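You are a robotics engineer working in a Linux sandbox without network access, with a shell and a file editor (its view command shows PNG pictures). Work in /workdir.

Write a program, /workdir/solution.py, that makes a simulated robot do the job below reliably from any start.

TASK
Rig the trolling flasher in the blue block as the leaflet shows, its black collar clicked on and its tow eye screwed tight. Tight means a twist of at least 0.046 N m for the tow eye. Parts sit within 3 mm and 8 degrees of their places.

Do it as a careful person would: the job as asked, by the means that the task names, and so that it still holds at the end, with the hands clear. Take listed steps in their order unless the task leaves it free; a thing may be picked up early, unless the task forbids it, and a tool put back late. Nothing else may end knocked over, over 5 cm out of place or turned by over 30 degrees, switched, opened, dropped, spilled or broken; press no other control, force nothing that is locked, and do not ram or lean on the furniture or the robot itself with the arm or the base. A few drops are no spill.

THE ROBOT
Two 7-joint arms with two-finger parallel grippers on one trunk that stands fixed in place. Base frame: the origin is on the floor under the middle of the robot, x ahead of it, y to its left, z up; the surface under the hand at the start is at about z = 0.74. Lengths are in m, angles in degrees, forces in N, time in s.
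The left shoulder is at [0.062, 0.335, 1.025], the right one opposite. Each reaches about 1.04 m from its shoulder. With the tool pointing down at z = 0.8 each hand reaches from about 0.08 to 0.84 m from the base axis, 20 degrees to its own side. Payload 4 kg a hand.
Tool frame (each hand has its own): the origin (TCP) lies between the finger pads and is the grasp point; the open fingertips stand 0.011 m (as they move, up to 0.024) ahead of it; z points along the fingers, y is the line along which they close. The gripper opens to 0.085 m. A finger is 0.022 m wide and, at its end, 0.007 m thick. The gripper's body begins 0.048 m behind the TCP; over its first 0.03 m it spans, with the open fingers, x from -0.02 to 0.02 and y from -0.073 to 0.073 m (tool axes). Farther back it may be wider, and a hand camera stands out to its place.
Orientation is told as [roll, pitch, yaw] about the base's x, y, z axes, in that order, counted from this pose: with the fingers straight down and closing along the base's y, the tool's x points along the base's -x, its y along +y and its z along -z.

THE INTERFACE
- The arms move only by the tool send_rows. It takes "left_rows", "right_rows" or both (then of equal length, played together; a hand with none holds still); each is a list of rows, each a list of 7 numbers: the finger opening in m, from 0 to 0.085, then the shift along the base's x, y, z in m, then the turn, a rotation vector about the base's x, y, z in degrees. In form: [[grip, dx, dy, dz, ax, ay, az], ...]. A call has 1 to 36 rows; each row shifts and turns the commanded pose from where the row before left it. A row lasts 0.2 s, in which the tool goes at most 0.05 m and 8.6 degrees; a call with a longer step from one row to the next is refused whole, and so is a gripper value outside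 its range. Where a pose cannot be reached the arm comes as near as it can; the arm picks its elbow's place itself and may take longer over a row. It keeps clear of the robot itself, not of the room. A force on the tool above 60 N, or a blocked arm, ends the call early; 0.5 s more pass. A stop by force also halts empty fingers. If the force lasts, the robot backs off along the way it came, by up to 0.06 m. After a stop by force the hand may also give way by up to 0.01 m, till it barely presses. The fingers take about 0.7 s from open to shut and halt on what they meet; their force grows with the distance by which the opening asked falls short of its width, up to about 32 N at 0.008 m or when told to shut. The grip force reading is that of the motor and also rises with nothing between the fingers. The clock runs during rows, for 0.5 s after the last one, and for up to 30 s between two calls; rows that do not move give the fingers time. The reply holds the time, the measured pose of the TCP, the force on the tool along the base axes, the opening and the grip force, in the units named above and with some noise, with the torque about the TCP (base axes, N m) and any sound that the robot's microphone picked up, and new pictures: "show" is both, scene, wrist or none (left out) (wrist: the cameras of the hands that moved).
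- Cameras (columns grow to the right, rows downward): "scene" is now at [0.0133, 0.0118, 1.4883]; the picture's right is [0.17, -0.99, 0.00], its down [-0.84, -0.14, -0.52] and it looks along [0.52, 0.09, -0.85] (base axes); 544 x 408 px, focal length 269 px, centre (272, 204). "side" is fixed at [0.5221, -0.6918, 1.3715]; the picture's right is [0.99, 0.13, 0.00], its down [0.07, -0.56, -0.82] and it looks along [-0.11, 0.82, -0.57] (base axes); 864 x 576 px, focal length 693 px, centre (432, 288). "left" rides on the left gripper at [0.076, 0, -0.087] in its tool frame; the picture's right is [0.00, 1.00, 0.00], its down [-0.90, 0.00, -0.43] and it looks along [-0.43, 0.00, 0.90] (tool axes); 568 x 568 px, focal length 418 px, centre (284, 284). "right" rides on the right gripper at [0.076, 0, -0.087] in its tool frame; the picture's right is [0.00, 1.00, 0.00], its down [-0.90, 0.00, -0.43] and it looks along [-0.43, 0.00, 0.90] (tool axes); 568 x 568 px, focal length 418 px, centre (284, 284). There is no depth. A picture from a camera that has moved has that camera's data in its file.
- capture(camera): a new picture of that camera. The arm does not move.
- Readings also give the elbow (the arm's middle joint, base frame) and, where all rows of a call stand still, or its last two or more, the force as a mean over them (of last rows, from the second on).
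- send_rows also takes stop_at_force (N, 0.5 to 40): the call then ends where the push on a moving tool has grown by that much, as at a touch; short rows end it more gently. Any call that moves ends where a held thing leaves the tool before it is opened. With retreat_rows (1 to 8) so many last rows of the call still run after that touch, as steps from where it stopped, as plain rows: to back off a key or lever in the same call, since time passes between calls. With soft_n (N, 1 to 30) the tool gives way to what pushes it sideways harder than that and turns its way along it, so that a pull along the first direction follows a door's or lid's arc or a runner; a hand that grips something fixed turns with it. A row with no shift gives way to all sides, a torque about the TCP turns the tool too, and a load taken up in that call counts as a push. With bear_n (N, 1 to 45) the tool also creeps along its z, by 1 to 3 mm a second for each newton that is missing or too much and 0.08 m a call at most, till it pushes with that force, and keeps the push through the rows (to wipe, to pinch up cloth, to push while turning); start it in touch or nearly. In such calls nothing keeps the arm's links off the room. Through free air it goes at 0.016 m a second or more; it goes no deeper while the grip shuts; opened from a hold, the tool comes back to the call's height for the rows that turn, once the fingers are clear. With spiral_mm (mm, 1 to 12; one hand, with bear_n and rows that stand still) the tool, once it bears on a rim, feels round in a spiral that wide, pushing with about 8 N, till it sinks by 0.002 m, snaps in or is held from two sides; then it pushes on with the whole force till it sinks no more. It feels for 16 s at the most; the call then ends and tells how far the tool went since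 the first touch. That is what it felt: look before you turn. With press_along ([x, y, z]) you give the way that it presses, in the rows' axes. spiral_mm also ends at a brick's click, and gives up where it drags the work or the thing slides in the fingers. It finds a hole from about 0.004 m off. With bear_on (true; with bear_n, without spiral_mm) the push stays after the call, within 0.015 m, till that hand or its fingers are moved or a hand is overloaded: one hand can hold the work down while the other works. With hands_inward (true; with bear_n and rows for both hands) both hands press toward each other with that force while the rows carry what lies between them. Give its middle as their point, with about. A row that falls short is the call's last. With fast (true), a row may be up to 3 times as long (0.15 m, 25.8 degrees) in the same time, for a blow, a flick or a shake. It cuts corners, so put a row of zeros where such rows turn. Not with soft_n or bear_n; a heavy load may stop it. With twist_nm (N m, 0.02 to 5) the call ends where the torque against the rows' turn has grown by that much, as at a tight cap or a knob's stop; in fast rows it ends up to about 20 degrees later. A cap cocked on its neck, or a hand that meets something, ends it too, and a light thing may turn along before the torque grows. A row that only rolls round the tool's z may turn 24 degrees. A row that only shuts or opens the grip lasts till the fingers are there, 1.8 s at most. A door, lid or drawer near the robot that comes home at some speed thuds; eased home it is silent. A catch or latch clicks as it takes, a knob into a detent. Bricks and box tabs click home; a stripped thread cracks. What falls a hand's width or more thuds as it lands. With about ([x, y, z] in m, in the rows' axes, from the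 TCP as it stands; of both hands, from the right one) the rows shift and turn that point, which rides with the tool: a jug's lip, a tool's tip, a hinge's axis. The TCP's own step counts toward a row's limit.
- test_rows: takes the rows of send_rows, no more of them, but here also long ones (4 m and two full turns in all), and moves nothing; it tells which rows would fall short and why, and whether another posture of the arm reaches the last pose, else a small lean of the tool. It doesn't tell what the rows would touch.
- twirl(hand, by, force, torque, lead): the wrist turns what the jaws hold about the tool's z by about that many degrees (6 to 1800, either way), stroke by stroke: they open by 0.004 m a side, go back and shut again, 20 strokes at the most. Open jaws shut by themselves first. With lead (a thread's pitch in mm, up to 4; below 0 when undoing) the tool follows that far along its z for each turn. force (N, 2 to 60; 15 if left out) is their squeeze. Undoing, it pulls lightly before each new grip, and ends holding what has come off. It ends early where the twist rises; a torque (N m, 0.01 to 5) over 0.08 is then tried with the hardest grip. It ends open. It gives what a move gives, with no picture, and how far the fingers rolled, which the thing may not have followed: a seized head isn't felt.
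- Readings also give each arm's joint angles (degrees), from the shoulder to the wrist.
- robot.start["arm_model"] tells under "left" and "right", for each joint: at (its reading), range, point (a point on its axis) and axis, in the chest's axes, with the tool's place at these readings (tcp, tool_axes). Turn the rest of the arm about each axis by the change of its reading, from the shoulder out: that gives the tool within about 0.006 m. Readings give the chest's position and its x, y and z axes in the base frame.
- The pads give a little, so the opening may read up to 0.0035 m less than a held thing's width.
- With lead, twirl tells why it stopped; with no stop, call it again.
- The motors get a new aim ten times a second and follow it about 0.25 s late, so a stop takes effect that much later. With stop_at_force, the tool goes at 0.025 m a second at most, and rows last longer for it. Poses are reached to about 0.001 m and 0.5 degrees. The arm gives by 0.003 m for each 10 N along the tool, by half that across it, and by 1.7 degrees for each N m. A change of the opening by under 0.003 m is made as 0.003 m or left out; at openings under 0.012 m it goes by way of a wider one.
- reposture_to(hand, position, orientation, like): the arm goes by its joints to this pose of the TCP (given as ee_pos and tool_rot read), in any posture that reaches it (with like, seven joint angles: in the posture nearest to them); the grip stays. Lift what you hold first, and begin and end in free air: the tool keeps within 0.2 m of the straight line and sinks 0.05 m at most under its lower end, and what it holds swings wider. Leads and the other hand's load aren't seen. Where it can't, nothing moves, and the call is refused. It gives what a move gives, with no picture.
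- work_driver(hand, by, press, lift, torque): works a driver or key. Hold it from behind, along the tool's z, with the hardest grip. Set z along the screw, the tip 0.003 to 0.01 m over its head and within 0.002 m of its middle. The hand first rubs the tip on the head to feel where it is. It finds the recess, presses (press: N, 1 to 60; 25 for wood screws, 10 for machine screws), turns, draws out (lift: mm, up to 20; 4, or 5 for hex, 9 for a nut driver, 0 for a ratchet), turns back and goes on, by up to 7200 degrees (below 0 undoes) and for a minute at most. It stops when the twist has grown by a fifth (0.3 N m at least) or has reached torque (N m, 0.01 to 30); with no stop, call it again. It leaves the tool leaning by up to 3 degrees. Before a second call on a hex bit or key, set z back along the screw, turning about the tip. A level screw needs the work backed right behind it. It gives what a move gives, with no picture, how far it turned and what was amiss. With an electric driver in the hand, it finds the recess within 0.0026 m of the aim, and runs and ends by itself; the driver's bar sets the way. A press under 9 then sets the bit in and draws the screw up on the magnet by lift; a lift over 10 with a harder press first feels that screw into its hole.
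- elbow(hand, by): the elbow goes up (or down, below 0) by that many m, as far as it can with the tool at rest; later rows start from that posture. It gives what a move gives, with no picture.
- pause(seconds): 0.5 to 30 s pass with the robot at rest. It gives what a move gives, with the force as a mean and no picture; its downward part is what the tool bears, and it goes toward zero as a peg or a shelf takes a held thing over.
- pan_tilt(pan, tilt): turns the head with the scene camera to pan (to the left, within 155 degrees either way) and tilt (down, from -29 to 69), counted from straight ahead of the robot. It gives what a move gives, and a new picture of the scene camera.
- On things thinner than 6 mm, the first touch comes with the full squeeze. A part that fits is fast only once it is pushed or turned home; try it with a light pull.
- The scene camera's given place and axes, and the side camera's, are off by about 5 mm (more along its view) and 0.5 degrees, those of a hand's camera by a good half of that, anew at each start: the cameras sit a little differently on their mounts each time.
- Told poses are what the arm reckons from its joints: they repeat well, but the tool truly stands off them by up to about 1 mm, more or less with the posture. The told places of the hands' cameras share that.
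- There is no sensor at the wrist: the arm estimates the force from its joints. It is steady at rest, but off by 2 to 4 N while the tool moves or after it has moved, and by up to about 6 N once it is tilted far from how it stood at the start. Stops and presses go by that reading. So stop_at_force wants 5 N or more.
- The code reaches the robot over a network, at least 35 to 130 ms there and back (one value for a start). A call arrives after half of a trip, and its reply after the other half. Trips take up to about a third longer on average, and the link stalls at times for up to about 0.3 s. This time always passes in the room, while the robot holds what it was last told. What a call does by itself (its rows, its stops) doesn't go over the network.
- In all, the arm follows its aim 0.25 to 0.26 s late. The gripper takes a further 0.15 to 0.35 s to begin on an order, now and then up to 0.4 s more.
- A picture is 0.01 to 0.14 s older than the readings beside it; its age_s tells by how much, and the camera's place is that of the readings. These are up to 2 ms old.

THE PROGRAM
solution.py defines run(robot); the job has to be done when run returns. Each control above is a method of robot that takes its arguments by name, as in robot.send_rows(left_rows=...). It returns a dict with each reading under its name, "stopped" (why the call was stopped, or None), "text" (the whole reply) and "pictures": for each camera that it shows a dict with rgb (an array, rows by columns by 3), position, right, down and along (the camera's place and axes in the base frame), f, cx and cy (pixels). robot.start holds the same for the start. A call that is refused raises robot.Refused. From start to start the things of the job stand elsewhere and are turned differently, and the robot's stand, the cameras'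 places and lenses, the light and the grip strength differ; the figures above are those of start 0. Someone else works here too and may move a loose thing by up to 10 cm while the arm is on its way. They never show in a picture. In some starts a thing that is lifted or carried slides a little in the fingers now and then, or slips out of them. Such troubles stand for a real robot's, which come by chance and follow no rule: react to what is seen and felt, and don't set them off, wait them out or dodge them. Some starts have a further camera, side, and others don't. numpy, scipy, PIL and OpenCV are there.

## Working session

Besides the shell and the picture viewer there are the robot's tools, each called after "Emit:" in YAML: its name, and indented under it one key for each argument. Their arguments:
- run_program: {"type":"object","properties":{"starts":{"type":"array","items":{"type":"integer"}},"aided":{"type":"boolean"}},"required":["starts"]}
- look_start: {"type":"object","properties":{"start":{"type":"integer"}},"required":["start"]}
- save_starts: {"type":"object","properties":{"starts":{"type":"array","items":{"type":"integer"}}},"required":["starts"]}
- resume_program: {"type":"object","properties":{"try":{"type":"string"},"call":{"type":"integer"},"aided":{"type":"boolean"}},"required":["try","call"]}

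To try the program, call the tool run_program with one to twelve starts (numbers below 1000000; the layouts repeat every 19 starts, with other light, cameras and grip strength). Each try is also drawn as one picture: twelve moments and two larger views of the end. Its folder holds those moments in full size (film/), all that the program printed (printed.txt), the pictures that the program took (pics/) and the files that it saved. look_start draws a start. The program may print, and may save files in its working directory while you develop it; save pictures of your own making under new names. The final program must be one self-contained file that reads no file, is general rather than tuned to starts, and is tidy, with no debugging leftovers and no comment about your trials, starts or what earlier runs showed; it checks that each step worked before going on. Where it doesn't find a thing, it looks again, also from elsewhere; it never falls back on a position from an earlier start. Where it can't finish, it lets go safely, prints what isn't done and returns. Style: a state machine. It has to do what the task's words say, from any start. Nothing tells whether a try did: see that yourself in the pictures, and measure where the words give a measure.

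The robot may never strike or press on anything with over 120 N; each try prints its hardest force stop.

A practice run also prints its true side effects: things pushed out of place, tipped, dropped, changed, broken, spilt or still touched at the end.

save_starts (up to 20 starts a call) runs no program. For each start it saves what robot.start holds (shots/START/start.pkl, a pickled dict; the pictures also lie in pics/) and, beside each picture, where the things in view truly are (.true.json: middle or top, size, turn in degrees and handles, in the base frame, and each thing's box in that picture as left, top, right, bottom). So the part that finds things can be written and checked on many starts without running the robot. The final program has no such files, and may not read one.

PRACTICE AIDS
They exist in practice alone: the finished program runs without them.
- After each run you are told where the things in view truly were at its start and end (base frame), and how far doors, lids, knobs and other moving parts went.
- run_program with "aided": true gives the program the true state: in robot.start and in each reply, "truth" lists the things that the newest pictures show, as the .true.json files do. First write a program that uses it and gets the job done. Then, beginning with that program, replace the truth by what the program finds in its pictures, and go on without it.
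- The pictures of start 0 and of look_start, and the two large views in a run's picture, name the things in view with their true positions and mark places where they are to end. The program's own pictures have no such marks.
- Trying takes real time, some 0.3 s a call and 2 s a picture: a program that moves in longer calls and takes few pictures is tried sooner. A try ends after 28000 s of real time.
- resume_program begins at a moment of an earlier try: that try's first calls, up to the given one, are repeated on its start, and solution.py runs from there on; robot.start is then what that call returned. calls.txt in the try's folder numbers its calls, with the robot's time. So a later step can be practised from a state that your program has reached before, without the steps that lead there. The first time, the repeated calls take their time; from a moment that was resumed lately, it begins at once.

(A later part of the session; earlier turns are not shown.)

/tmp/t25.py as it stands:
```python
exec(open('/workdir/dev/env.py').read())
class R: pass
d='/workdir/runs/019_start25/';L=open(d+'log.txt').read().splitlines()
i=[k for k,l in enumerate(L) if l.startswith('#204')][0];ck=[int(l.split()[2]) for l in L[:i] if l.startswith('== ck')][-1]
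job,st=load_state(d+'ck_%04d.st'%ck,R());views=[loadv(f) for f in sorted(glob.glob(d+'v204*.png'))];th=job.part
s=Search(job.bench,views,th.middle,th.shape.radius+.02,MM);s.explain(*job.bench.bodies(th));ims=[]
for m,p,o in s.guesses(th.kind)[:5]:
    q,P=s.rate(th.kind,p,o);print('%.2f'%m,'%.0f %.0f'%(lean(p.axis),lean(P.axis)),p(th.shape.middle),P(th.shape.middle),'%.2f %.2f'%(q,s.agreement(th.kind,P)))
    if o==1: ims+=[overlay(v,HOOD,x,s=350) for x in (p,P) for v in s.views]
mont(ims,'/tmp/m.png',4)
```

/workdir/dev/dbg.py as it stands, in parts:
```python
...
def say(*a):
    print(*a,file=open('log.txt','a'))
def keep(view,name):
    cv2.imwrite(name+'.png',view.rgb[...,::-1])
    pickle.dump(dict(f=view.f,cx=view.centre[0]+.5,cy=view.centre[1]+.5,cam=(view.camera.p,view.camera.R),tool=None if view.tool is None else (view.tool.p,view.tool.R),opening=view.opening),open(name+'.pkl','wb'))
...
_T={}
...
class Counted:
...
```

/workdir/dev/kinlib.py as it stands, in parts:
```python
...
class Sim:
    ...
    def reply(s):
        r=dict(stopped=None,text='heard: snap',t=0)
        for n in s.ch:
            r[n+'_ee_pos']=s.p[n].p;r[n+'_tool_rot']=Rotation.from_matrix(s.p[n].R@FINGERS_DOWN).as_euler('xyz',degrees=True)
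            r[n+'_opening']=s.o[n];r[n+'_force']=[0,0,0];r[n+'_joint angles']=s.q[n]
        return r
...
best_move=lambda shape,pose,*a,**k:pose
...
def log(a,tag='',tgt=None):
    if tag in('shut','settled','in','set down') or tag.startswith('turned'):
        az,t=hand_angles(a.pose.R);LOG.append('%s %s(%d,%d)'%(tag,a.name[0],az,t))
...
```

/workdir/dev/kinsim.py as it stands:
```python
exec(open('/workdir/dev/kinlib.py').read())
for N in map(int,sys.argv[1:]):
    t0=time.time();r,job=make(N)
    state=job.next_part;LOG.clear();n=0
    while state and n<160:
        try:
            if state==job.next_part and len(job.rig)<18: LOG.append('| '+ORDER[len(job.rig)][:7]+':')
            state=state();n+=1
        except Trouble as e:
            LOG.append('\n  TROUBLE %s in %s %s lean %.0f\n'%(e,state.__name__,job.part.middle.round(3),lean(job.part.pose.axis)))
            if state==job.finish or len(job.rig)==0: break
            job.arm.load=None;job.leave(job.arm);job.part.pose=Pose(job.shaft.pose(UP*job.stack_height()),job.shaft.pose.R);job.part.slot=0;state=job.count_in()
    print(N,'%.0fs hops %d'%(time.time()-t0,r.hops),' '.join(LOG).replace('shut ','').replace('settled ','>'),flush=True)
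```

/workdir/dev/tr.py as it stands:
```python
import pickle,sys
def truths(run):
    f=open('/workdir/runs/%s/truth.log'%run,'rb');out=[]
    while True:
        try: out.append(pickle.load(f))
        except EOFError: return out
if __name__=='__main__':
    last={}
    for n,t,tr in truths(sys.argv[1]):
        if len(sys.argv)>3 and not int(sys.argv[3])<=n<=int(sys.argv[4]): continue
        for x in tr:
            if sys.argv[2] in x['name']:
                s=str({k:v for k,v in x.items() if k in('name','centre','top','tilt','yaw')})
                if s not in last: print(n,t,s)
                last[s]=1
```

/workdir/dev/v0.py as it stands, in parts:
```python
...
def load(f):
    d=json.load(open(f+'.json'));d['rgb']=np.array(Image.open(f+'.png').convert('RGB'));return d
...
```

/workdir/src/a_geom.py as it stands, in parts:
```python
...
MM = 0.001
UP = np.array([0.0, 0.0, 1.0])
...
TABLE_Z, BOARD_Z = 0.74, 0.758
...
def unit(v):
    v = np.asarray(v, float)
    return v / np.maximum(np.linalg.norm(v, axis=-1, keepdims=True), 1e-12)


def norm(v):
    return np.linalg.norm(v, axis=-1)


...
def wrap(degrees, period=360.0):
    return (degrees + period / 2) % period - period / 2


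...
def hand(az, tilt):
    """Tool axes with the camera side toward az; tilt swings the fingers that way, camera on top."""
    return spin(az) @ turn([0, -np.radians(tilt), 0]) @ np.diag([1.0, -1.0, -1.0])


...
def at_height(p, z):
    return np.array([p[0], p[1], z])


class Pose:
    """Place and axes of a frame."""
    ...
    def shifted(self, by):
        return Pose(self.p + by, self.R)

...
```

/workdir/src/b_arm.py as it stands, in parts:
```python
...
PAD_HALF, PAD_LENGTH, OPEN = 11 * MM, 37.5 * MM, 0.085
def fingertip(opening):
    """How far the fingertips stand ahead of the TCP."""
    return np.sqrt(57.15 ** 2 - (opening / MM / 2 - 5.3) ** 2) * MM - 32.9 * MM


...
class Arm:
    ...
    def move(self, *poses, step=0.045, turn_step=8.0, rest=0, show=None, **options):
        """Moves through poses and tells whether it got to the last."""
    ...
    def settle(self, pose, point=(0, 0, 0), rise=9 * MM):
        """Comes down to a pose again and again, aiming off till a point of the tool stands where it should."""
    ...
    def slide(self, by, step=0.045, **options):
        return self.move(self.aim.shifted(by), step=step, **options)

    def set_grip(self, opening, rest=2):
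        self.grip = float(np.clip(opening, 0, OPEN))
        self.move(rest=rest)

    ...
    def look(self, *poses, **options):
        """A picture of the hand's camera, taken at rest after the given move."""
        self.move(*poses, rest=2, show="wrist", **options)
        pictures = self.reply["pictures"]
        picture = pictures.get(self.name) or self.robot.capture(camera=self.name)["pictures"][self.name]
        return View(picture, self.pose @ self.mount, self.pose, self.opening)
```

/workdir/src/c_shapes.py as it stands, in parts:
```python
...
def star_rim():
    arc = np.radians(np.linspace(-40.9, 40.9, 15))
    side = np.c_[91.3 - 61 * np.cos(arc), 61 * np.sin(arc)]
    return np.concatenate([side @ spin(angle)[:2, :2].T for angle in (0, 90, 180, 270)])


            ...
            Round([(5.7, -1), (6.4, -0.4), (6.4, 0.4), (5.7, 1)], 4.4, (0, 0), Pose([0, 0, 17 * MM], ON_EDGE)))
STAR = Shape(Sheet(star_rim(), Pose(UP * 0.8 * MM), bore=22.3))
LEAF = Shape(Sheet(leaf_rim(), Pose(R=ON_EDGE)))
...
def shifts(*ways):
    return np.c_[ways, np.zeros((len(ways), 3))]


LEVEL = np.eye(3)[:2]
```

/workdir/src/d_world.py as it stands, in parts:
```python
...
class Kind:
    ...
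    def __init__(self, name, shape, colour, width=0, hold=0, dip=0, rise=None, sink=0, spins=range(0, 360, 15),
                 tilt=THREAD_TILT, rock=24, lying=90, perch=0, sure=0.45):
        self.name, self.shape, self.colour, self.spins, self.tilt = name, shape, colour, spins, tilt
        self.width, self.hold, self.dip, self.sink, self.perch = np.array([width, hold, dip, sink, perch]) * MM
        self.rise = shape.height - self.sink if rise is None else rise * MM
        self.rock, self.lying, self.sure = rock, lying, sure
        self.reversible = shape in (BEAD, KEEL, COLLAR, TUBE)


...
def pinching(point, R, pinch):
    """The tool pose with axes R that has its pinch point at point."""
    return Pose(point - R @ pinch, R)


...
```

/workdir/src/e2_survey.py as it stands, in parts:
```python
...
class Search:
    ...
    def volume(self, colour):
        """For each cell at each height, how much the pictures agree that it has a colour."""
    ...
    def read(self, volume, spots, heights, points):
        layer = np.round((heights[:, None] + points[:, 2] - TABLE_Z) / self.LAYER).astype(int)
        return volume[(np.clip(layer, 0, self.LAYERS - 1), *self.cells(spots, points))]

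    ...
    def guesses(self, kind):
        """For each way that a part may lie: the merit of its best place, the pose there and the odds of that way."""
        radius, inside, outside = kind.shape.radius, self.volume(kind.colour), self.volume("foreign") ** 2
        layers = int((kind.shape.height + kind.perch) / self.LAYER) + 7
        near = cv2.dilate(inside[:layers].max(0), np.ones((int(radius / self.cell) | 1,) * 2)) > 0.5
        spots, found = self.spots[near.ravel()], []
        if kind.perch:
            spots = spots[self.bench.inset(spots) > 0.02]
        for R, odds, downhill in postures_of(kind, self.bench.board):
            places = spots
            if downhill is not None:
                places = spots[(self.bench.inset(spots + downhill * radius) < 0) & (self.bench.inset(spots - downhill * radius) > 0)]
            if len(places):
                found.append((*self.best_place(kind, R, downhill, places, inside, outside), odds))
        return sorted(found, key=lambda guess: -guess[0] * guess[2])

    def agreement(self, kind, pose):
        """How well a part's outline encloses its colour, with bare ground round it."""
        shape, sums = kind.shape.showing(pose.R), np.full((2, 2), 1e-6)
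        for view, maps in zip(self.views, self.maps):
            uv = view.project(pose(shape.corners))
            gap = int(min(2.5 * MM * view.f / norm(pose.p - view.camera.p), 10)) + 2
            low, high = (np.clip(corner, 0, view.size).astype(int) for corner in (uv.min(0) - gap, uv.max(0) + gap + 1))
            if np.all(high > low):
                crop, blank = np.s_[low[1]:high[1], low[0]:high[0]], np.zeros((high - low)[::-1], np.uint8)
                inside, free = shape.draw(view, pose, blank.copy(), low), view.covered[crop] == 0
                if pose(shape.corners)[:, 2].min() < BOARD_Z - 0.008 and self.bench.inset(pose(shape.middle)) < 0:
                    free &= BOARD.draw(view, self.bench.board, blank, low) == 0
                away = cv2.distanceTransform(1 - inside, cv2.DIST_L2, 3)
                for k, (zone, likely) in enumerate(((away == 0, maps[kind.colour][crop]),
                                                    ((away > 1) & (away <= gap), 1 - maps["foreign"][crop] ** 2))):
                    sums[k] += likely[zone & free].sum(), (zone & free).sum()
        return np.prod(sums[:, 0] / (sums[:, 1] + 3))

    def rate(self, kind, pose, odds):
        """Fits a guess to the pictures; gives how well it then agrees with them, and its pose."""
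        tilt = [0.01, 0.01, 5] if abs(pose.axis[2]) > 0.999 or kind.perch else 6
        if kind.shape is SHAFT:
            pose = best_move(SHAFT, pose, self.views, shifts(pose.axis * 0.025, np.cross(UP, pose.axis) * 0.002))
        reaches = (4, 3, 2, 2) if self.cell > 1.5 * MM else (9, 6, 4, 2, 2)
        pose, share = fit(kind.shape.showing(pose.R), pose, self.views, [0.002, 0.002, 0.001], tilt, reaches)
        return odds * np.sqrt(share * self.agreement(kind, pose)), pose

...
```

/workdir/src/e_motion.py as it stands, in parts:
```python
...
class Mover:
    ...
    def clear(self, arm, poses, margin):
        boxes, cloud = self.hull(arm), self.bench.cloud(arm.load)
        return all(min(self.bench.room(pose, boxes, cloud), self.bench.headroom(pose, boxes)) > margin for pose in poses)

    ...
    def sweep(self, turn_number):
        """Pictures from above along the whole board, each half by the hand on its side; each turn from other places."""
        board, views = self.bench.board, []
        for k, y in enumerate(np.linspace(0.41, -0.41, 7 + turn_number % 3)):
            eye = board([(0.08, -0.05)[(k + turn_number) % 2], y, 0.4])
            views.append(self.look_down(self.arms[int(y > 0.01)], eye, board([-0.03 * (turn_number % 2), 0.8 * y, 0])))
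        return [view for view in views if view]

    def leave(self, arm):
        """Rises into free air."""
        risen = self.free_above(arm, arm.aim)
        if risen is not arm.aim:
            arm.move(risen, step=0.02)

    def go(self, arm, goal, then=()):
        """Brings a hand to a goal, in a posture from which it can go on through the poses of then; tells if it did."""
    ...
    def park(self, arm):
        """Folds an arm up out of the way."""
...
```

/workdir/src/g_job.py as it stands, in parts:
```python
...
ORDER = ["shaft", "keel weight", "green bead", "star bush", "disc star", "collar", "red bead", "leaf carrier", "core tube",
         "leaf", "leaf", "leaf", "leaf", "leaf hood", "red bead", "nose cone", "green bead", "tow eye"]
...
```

View /tmp/m.png

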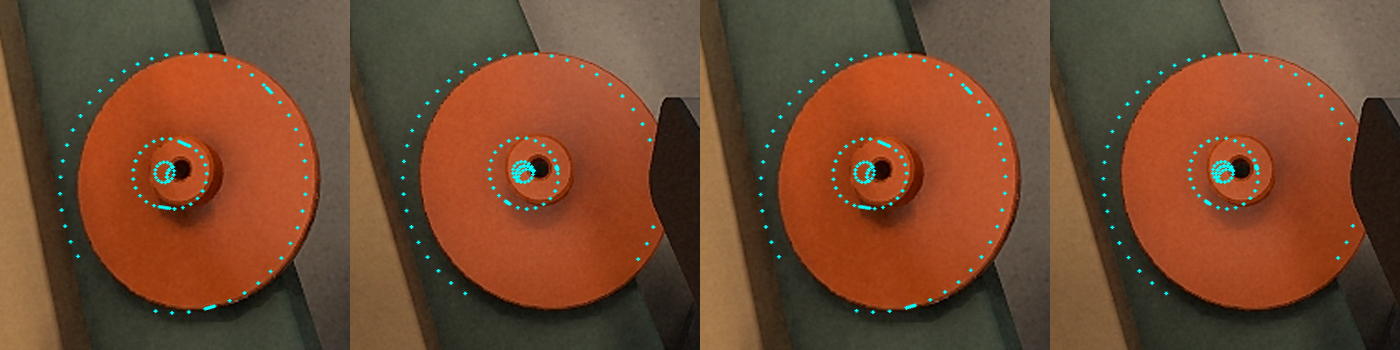

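```bash
cd /workdir; python3 - <<'E'
def sub(f,a,b):
    s=open(f).read();assert s.count(a)==1,(f,a,s.count(a));open(f,'w').write(s.replace(a,b))
S='src/e2_survey.py'
sub(S,'''self.volume(kind.colour), self.volume("foreign") ** 2''','''self.volume(kind.colour), self.volume(kind.unlike) ** 2''')
sub(S,'''1 - maps["foreign"][crop] ** 2''','''1 - maps[kind.unlike][crop] ** 2''')
sub('src/d_world.py','''        self.reversible = shape in''','''        self.unlike = colour if colour in ("red", "green", "orange") else "foreign"
        self.reversible = shape in''')
sub(S,'''        reaches = (4, 3, 2, 2) if self.cell''','''        elif self.cell < 1.5 * MM and kind.shape.radius > 0.02:
            pose = best_move(kind.shape, pose, self.views, shifts(*LEVEL * 0.004))
        reaches = (4, 3, 2, 2) if self.cell''')
sub('src/c_shapes.py','''    side = np.c_[91.3 - 61 * np.cos(arc), 61 * np.sin(arc)]''','''    side = np.c_[90 - 60.1 * np.cos(arc), 60.1 * np.sin(arc)]''')
sub('src/c_shapes.py','bore=22.3','bore=22')
E
cat > dev/d20.py <<'E'

import builtins
def print(*a,**k):
    builtins.print(*a,**k)
    if 'file' not in k: say('!!',*a)
FULL=list(ORDER)
class Trial(Rigger):
    def next_part(self):
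        if len(self.rig)==6 and ORDER[6]!='tow eye': ORDER.insert(6,ORDER.pop())
        if len(self.rig)>=7: return self.drops
        return super().next_part()
    def drops(self):
        self.dropping=True;self.troubles=self.handlings=0
        if not hasattr(self,'todo'):
            self.todo=[t for t in self.bench.loose if t.stands]
            self.kept=[t for t in self.todo if t.shape is LEAF][0];self.todo.remove(self.kept);self.todo.sort(key=lambda t:t.shape is not LEAF)
        if not self.todo: return self.after
        self.part=self.todo.pop(0);return self.approach
    def recover(self):
        if getattr(self,'dropping',0):
            self.arm.load=None;self.arm.set_grip(.05);self.leave(self.arm);return self.drops
        return super().recover()
    def place(self):
        return self.drop if getattr(self,'dropping',0) else super().place()
    def drop(self):
        a=self.arm;rng=np.random.default_rng(int(a.reply['t']*10));h=rng.choice([.04,.08,.15,.25])
        for _ in range(20):
            s=rng.uniform(0,.8);p=a.aim.p*(1-s)+self.block.pose.p*s;goal=Pose(at_height(p,self.source.p[2]+h),a.aim.R)
            if self.clear(a,[goal],.03) and self.go(a,goal): break
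        where=(a.pose@a.held)(self.part.shape.middle);a.load=None;a.grip=OPEN;a.heard=''
        a.move(a.aim.shifted([*rng.normal(0,.008,2),.03]),step=.008,rest=5)
        say('DROP',self.part.kind.name,h,where);self.bench.loose.remove(self.part)
        self.robot.capture(camera='scene')
        return self.drops
    def after(self):
        V=self.sweep(0);T=[]
        for i,v in enumerate(V): keep(v,'s%d'%i)
        for a in self.arms: self.park(a)
        from_log=[];f=open('truth.log','rb')
        while True:
            try: from_log.append(pickle.load(f))
            except EOFError: break
        for _,_,tr in from_log[-len(V):]: T+=[t for t in tr if not any(t['name']==u['name'] and norm(np.array(t['centre'])-u['centre'])<.002 for u in T)]
        self.T=T;pickle.dump((T,len(V)),open('after.pkl','wb'))
        for t in T: say('AFTER',t['name'],t['centre'],t['yaw'],t['tilt'])
        return self.flats
    def flats(self):
        F=[t for t in self.T if t['name']=='rotor leaf' and abs(t['tilt']-90)<2 and .757<t['centre'][2]<.761];a=self.arm=self.arms[0];self.part=self.kept
        k0=int(a.reply['t'])
        for k,t in enumerate(F):
            kind=(k+k0)%3;c=at_height(t['centre'],BOARD_Z);tilt=(0,25,0)[kind];op=(.04,.04,.025)[kind];a.set_grip(op)
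            for az in sorted([t['yaw']+(90 if kind<2 else 0),t['yaw']+(-90 if kind<2 else 180)],key=lambda z:abs(wrap(z))):
                pose=pinching(c,hand(az,tilt),np.array([-PAD_HALF*(tilt>0),0,fingertip(op)]))
                if self.clear(a,[pose.shifted(UP*z) for z in (.004,.04)],.002) and self.go(a,pose.shifted(UP*.03),[pose]): break
            else: continue
            a.settle(pose.shifted(UP*.008));a.slide(-UP*.012,step=.001,stop_at_force=6);log(a,'FLAT %d touch'%kind,pose)
            if kind<2:
                a.set_grip(.025,rest=4);log(a,'closed',pose);v=a.look(a.aim.shifted(UP*.03),step=.005);log(a,'lifted',pose)
                a.move(pose.shifted(UP*.006));a.set_grip(op)
            else:
                d=unit((self.bench.board.p-c)*[1,0,0])*.04
                a.move(a.aim.shifted(d),step=.003,bear_n=6);log(a,'slid %s'%d,pose);v=a.look(a.aim.shifted(UP*.03),step=.005)
            keep(v,'flat%d_%d'%(kind,k));say(t['centre'],t['yaw'],[(u['centre'],u['yaw'],u['tilt']) for u in _T['truth'] if u['name']=='rotor leaf'])
            a.slide(UP*.03)
        L=self.kept;pose=pinching(L.pose(UP*.05),hand(90,0),np.array([0,0,fingertip(.03)-.008]));a.set_grip(.05)
        if self.go(a,pose.shifted(UP*.06),[pose]):
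            a.move(pose,step=.01);a.set_grip(0,rest=6);log(a,'EDGE');keep(a.look(),'edge');a.set_grip(.05);a.slide(UP*.06)
        return None
def run(robot):
    robot=Counted(robot);job=Trial(robot)
    try: job.run()
    except SystemExit: pass
    except Exception:
        import traceback;print(traceback.format_exc()[-900:])
E
python3 /tmp/t25.py | head -3; DRIVE=dev/d20.py ./mk.sh; timeout 500 python3 dev/kinsim.py 2 2>&1 | tail -5; cat dev/kinlib.py | head -60
```

```text
0.86 0 0 [ 0.2469 -0.2787  0.7495] [ 0.2466 -0.2791  0.7482] 0.86 0.92
0.85 15 3 [ 0.2449 -0.2797  0.7571] [ 0.2463 -0.2787  0.7521] 0.66 0.90
0.80 25 26 [ 0.2418 -0.2787  0.7617] [ 0.2421 -0.2761  0.7612] 0.57 0.88
The flasher is rigged.
2 46s hops 78 | shaft: r(-90,-32) | keel we: r(89,51) >r(70,52) | green b: l(-75,52) >l(-69,51) | star bu: l(-106,52) >l(-79,51) | disc st: l(-89,52) >l(-90,51) | collar: l(-105,51) >l(-79,51) | red bea: l(0,51) >l(-10,51) | leaf ca: l(76,52) >l(0,51) | core tu: l(0,52) >l(-10,51) | leaf: r(0,-8) in r(89,-7) | leaf: r(-2,-8) in r(-90,-8) | leaf: r(-4,-8) in r(0,-8) | leaf: r(-1,-8) in r(179,-7) | leaf ho: l(-95,52) >l(-79,51) | red bea: l(0,-23) >l(-79,64) | nose co: l(-90,52) >l(-79,51) | green b: l(-30,52) >l(-20,51) | tow eye: r(-34,-7) set down r(-5,61) r(-4,0)
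"""offline kinematic test of the planner: kinsim.py layouts..."""
exec(open('/workdir/dev/teye.py').read().split("if __name__")[0])
import time
class Sim:
    class Refused(Exception): pass
    def __init__(s,N):
        s.start=pickle.load(open('/workdir/shots/%d/start.pkl'%N,'rb'));s.ch={n:Chain(s.start,n) for n in('left','right')}
        s.q={n:PARKED.copy() for n in s.ch};s.p={n:s.ch[n].forward(s.q[n])[0] for n in s.ch};s.o={n:.085 for n in s.ch};s.hops=0
        s.start={**s.start,**s.reply()}
    def reply(s):
        r=dict(stopped=None,text='heard: snap',t=0)
        for n in s.ch:
            r[n+'_ee_pos']=s.p[n].p;r[n+'_tool_rot']=Rotation.from_matrix(s.p[n].R@FINGERS_DOWN).as_euler('xyz',degrees=True)
            r[n+'_opening']=s.o[n];r[n+'_force']=[0,0,0];r[n+'_joint angles']=s.q[n]
        return r
    def send_rows(s,**kw):
        for n in s.ch:
            for row in kw.get(n+'_rows',[]):
                g=s.p[n].nudged(np.r_[row[1:4],np.radians(row[4:])])
                for p in spread([s.p[n],g])[1:]:
                    q=s.ch[n].solve(s.q[n],p,12)
                    if q is None or np.any(abs(q)>s.ch[n].limits[:,1]): raise Trouble('row fails %s %s %s'%(n,s.q[n].round(),p.p))
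                    s.q[n]=q
                s.p[n]=g;s.o[n]=row[0] if row[0]>0 else s.job.grasp.width
        return s.reply()
    def twirl(s,**kw): return {**s.reply(),'stopped':'torque asked for'}
    def reposture_to(s,hand,position,orientation,like):
        p=Pose(position,Rotation.from_euler('xyz',orientation,degrees=True).as_matrix()@FINGERS_DOWN)
        q=s.ch[hand].solve(np.array(like),p,20);s.hops+=1
        z=min(s.ch[hand].forward(e)[0].p[2] for e in np.linspace(s.q[hand],q,9))
        if z<min(p.p[2],s.p[hand].p[2])-.05: print('   !! sinks');raise s.Refused()
        s.q[hand]=q;s.p[hand]=p;return s.reply()
class V:
    def in_hand(s): return s
def _look(self,*poses,**kw): self.move(*poses,rest=1,**kw);return V()
Arm.look=_look
fit=lambda shape,pose,*a,**k:(pose,1.0)
best_move=lambda shape,pose,*a,**k:pose
Rigger.find_again=lambda self,thing,views:thing
_low=Rigger.lower
def _lower(self,distance,down=-UP,**k):
    st=sys._getframe(1).f_code.co_name
    if st=='lower_on_shaft' and sys._getframe(2).f_code.co_name=='start_eye': distance-=.006
    elif st in('set_down','stand_shaft','slot_leaf') or k.get('force')==6: distance-=.004
    return _low(self,distance,down,**k)
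Rigger.lower=_lower
note=lambda *a:None
LOG=[]
def log(a,tag='',tgt=None):
    if tag in('shut','settled','in','set down') or tag.startswith('turned'):
        az,t=hand_angles(a.pose.R);LOG.append('%s %s(%d,%d)'%(tag,a.name[0],az,t))
def make(N):
    r=Sim(N);job=r.job=Rigger(r);job.bench=loadb(N);[setattr(t,'measured',False) for t in job.bench.loose];job.block=[t for t in job.bench.fixtures if t.shape is BLOCK][0]
    return r,job
```

```bash
cd /workdir; (FP=1 nohup python3 dev/tsurvey.py $(seq 0 18) > /tmp/surv.txt 2>&1 &)
```

```text
(no output)
```

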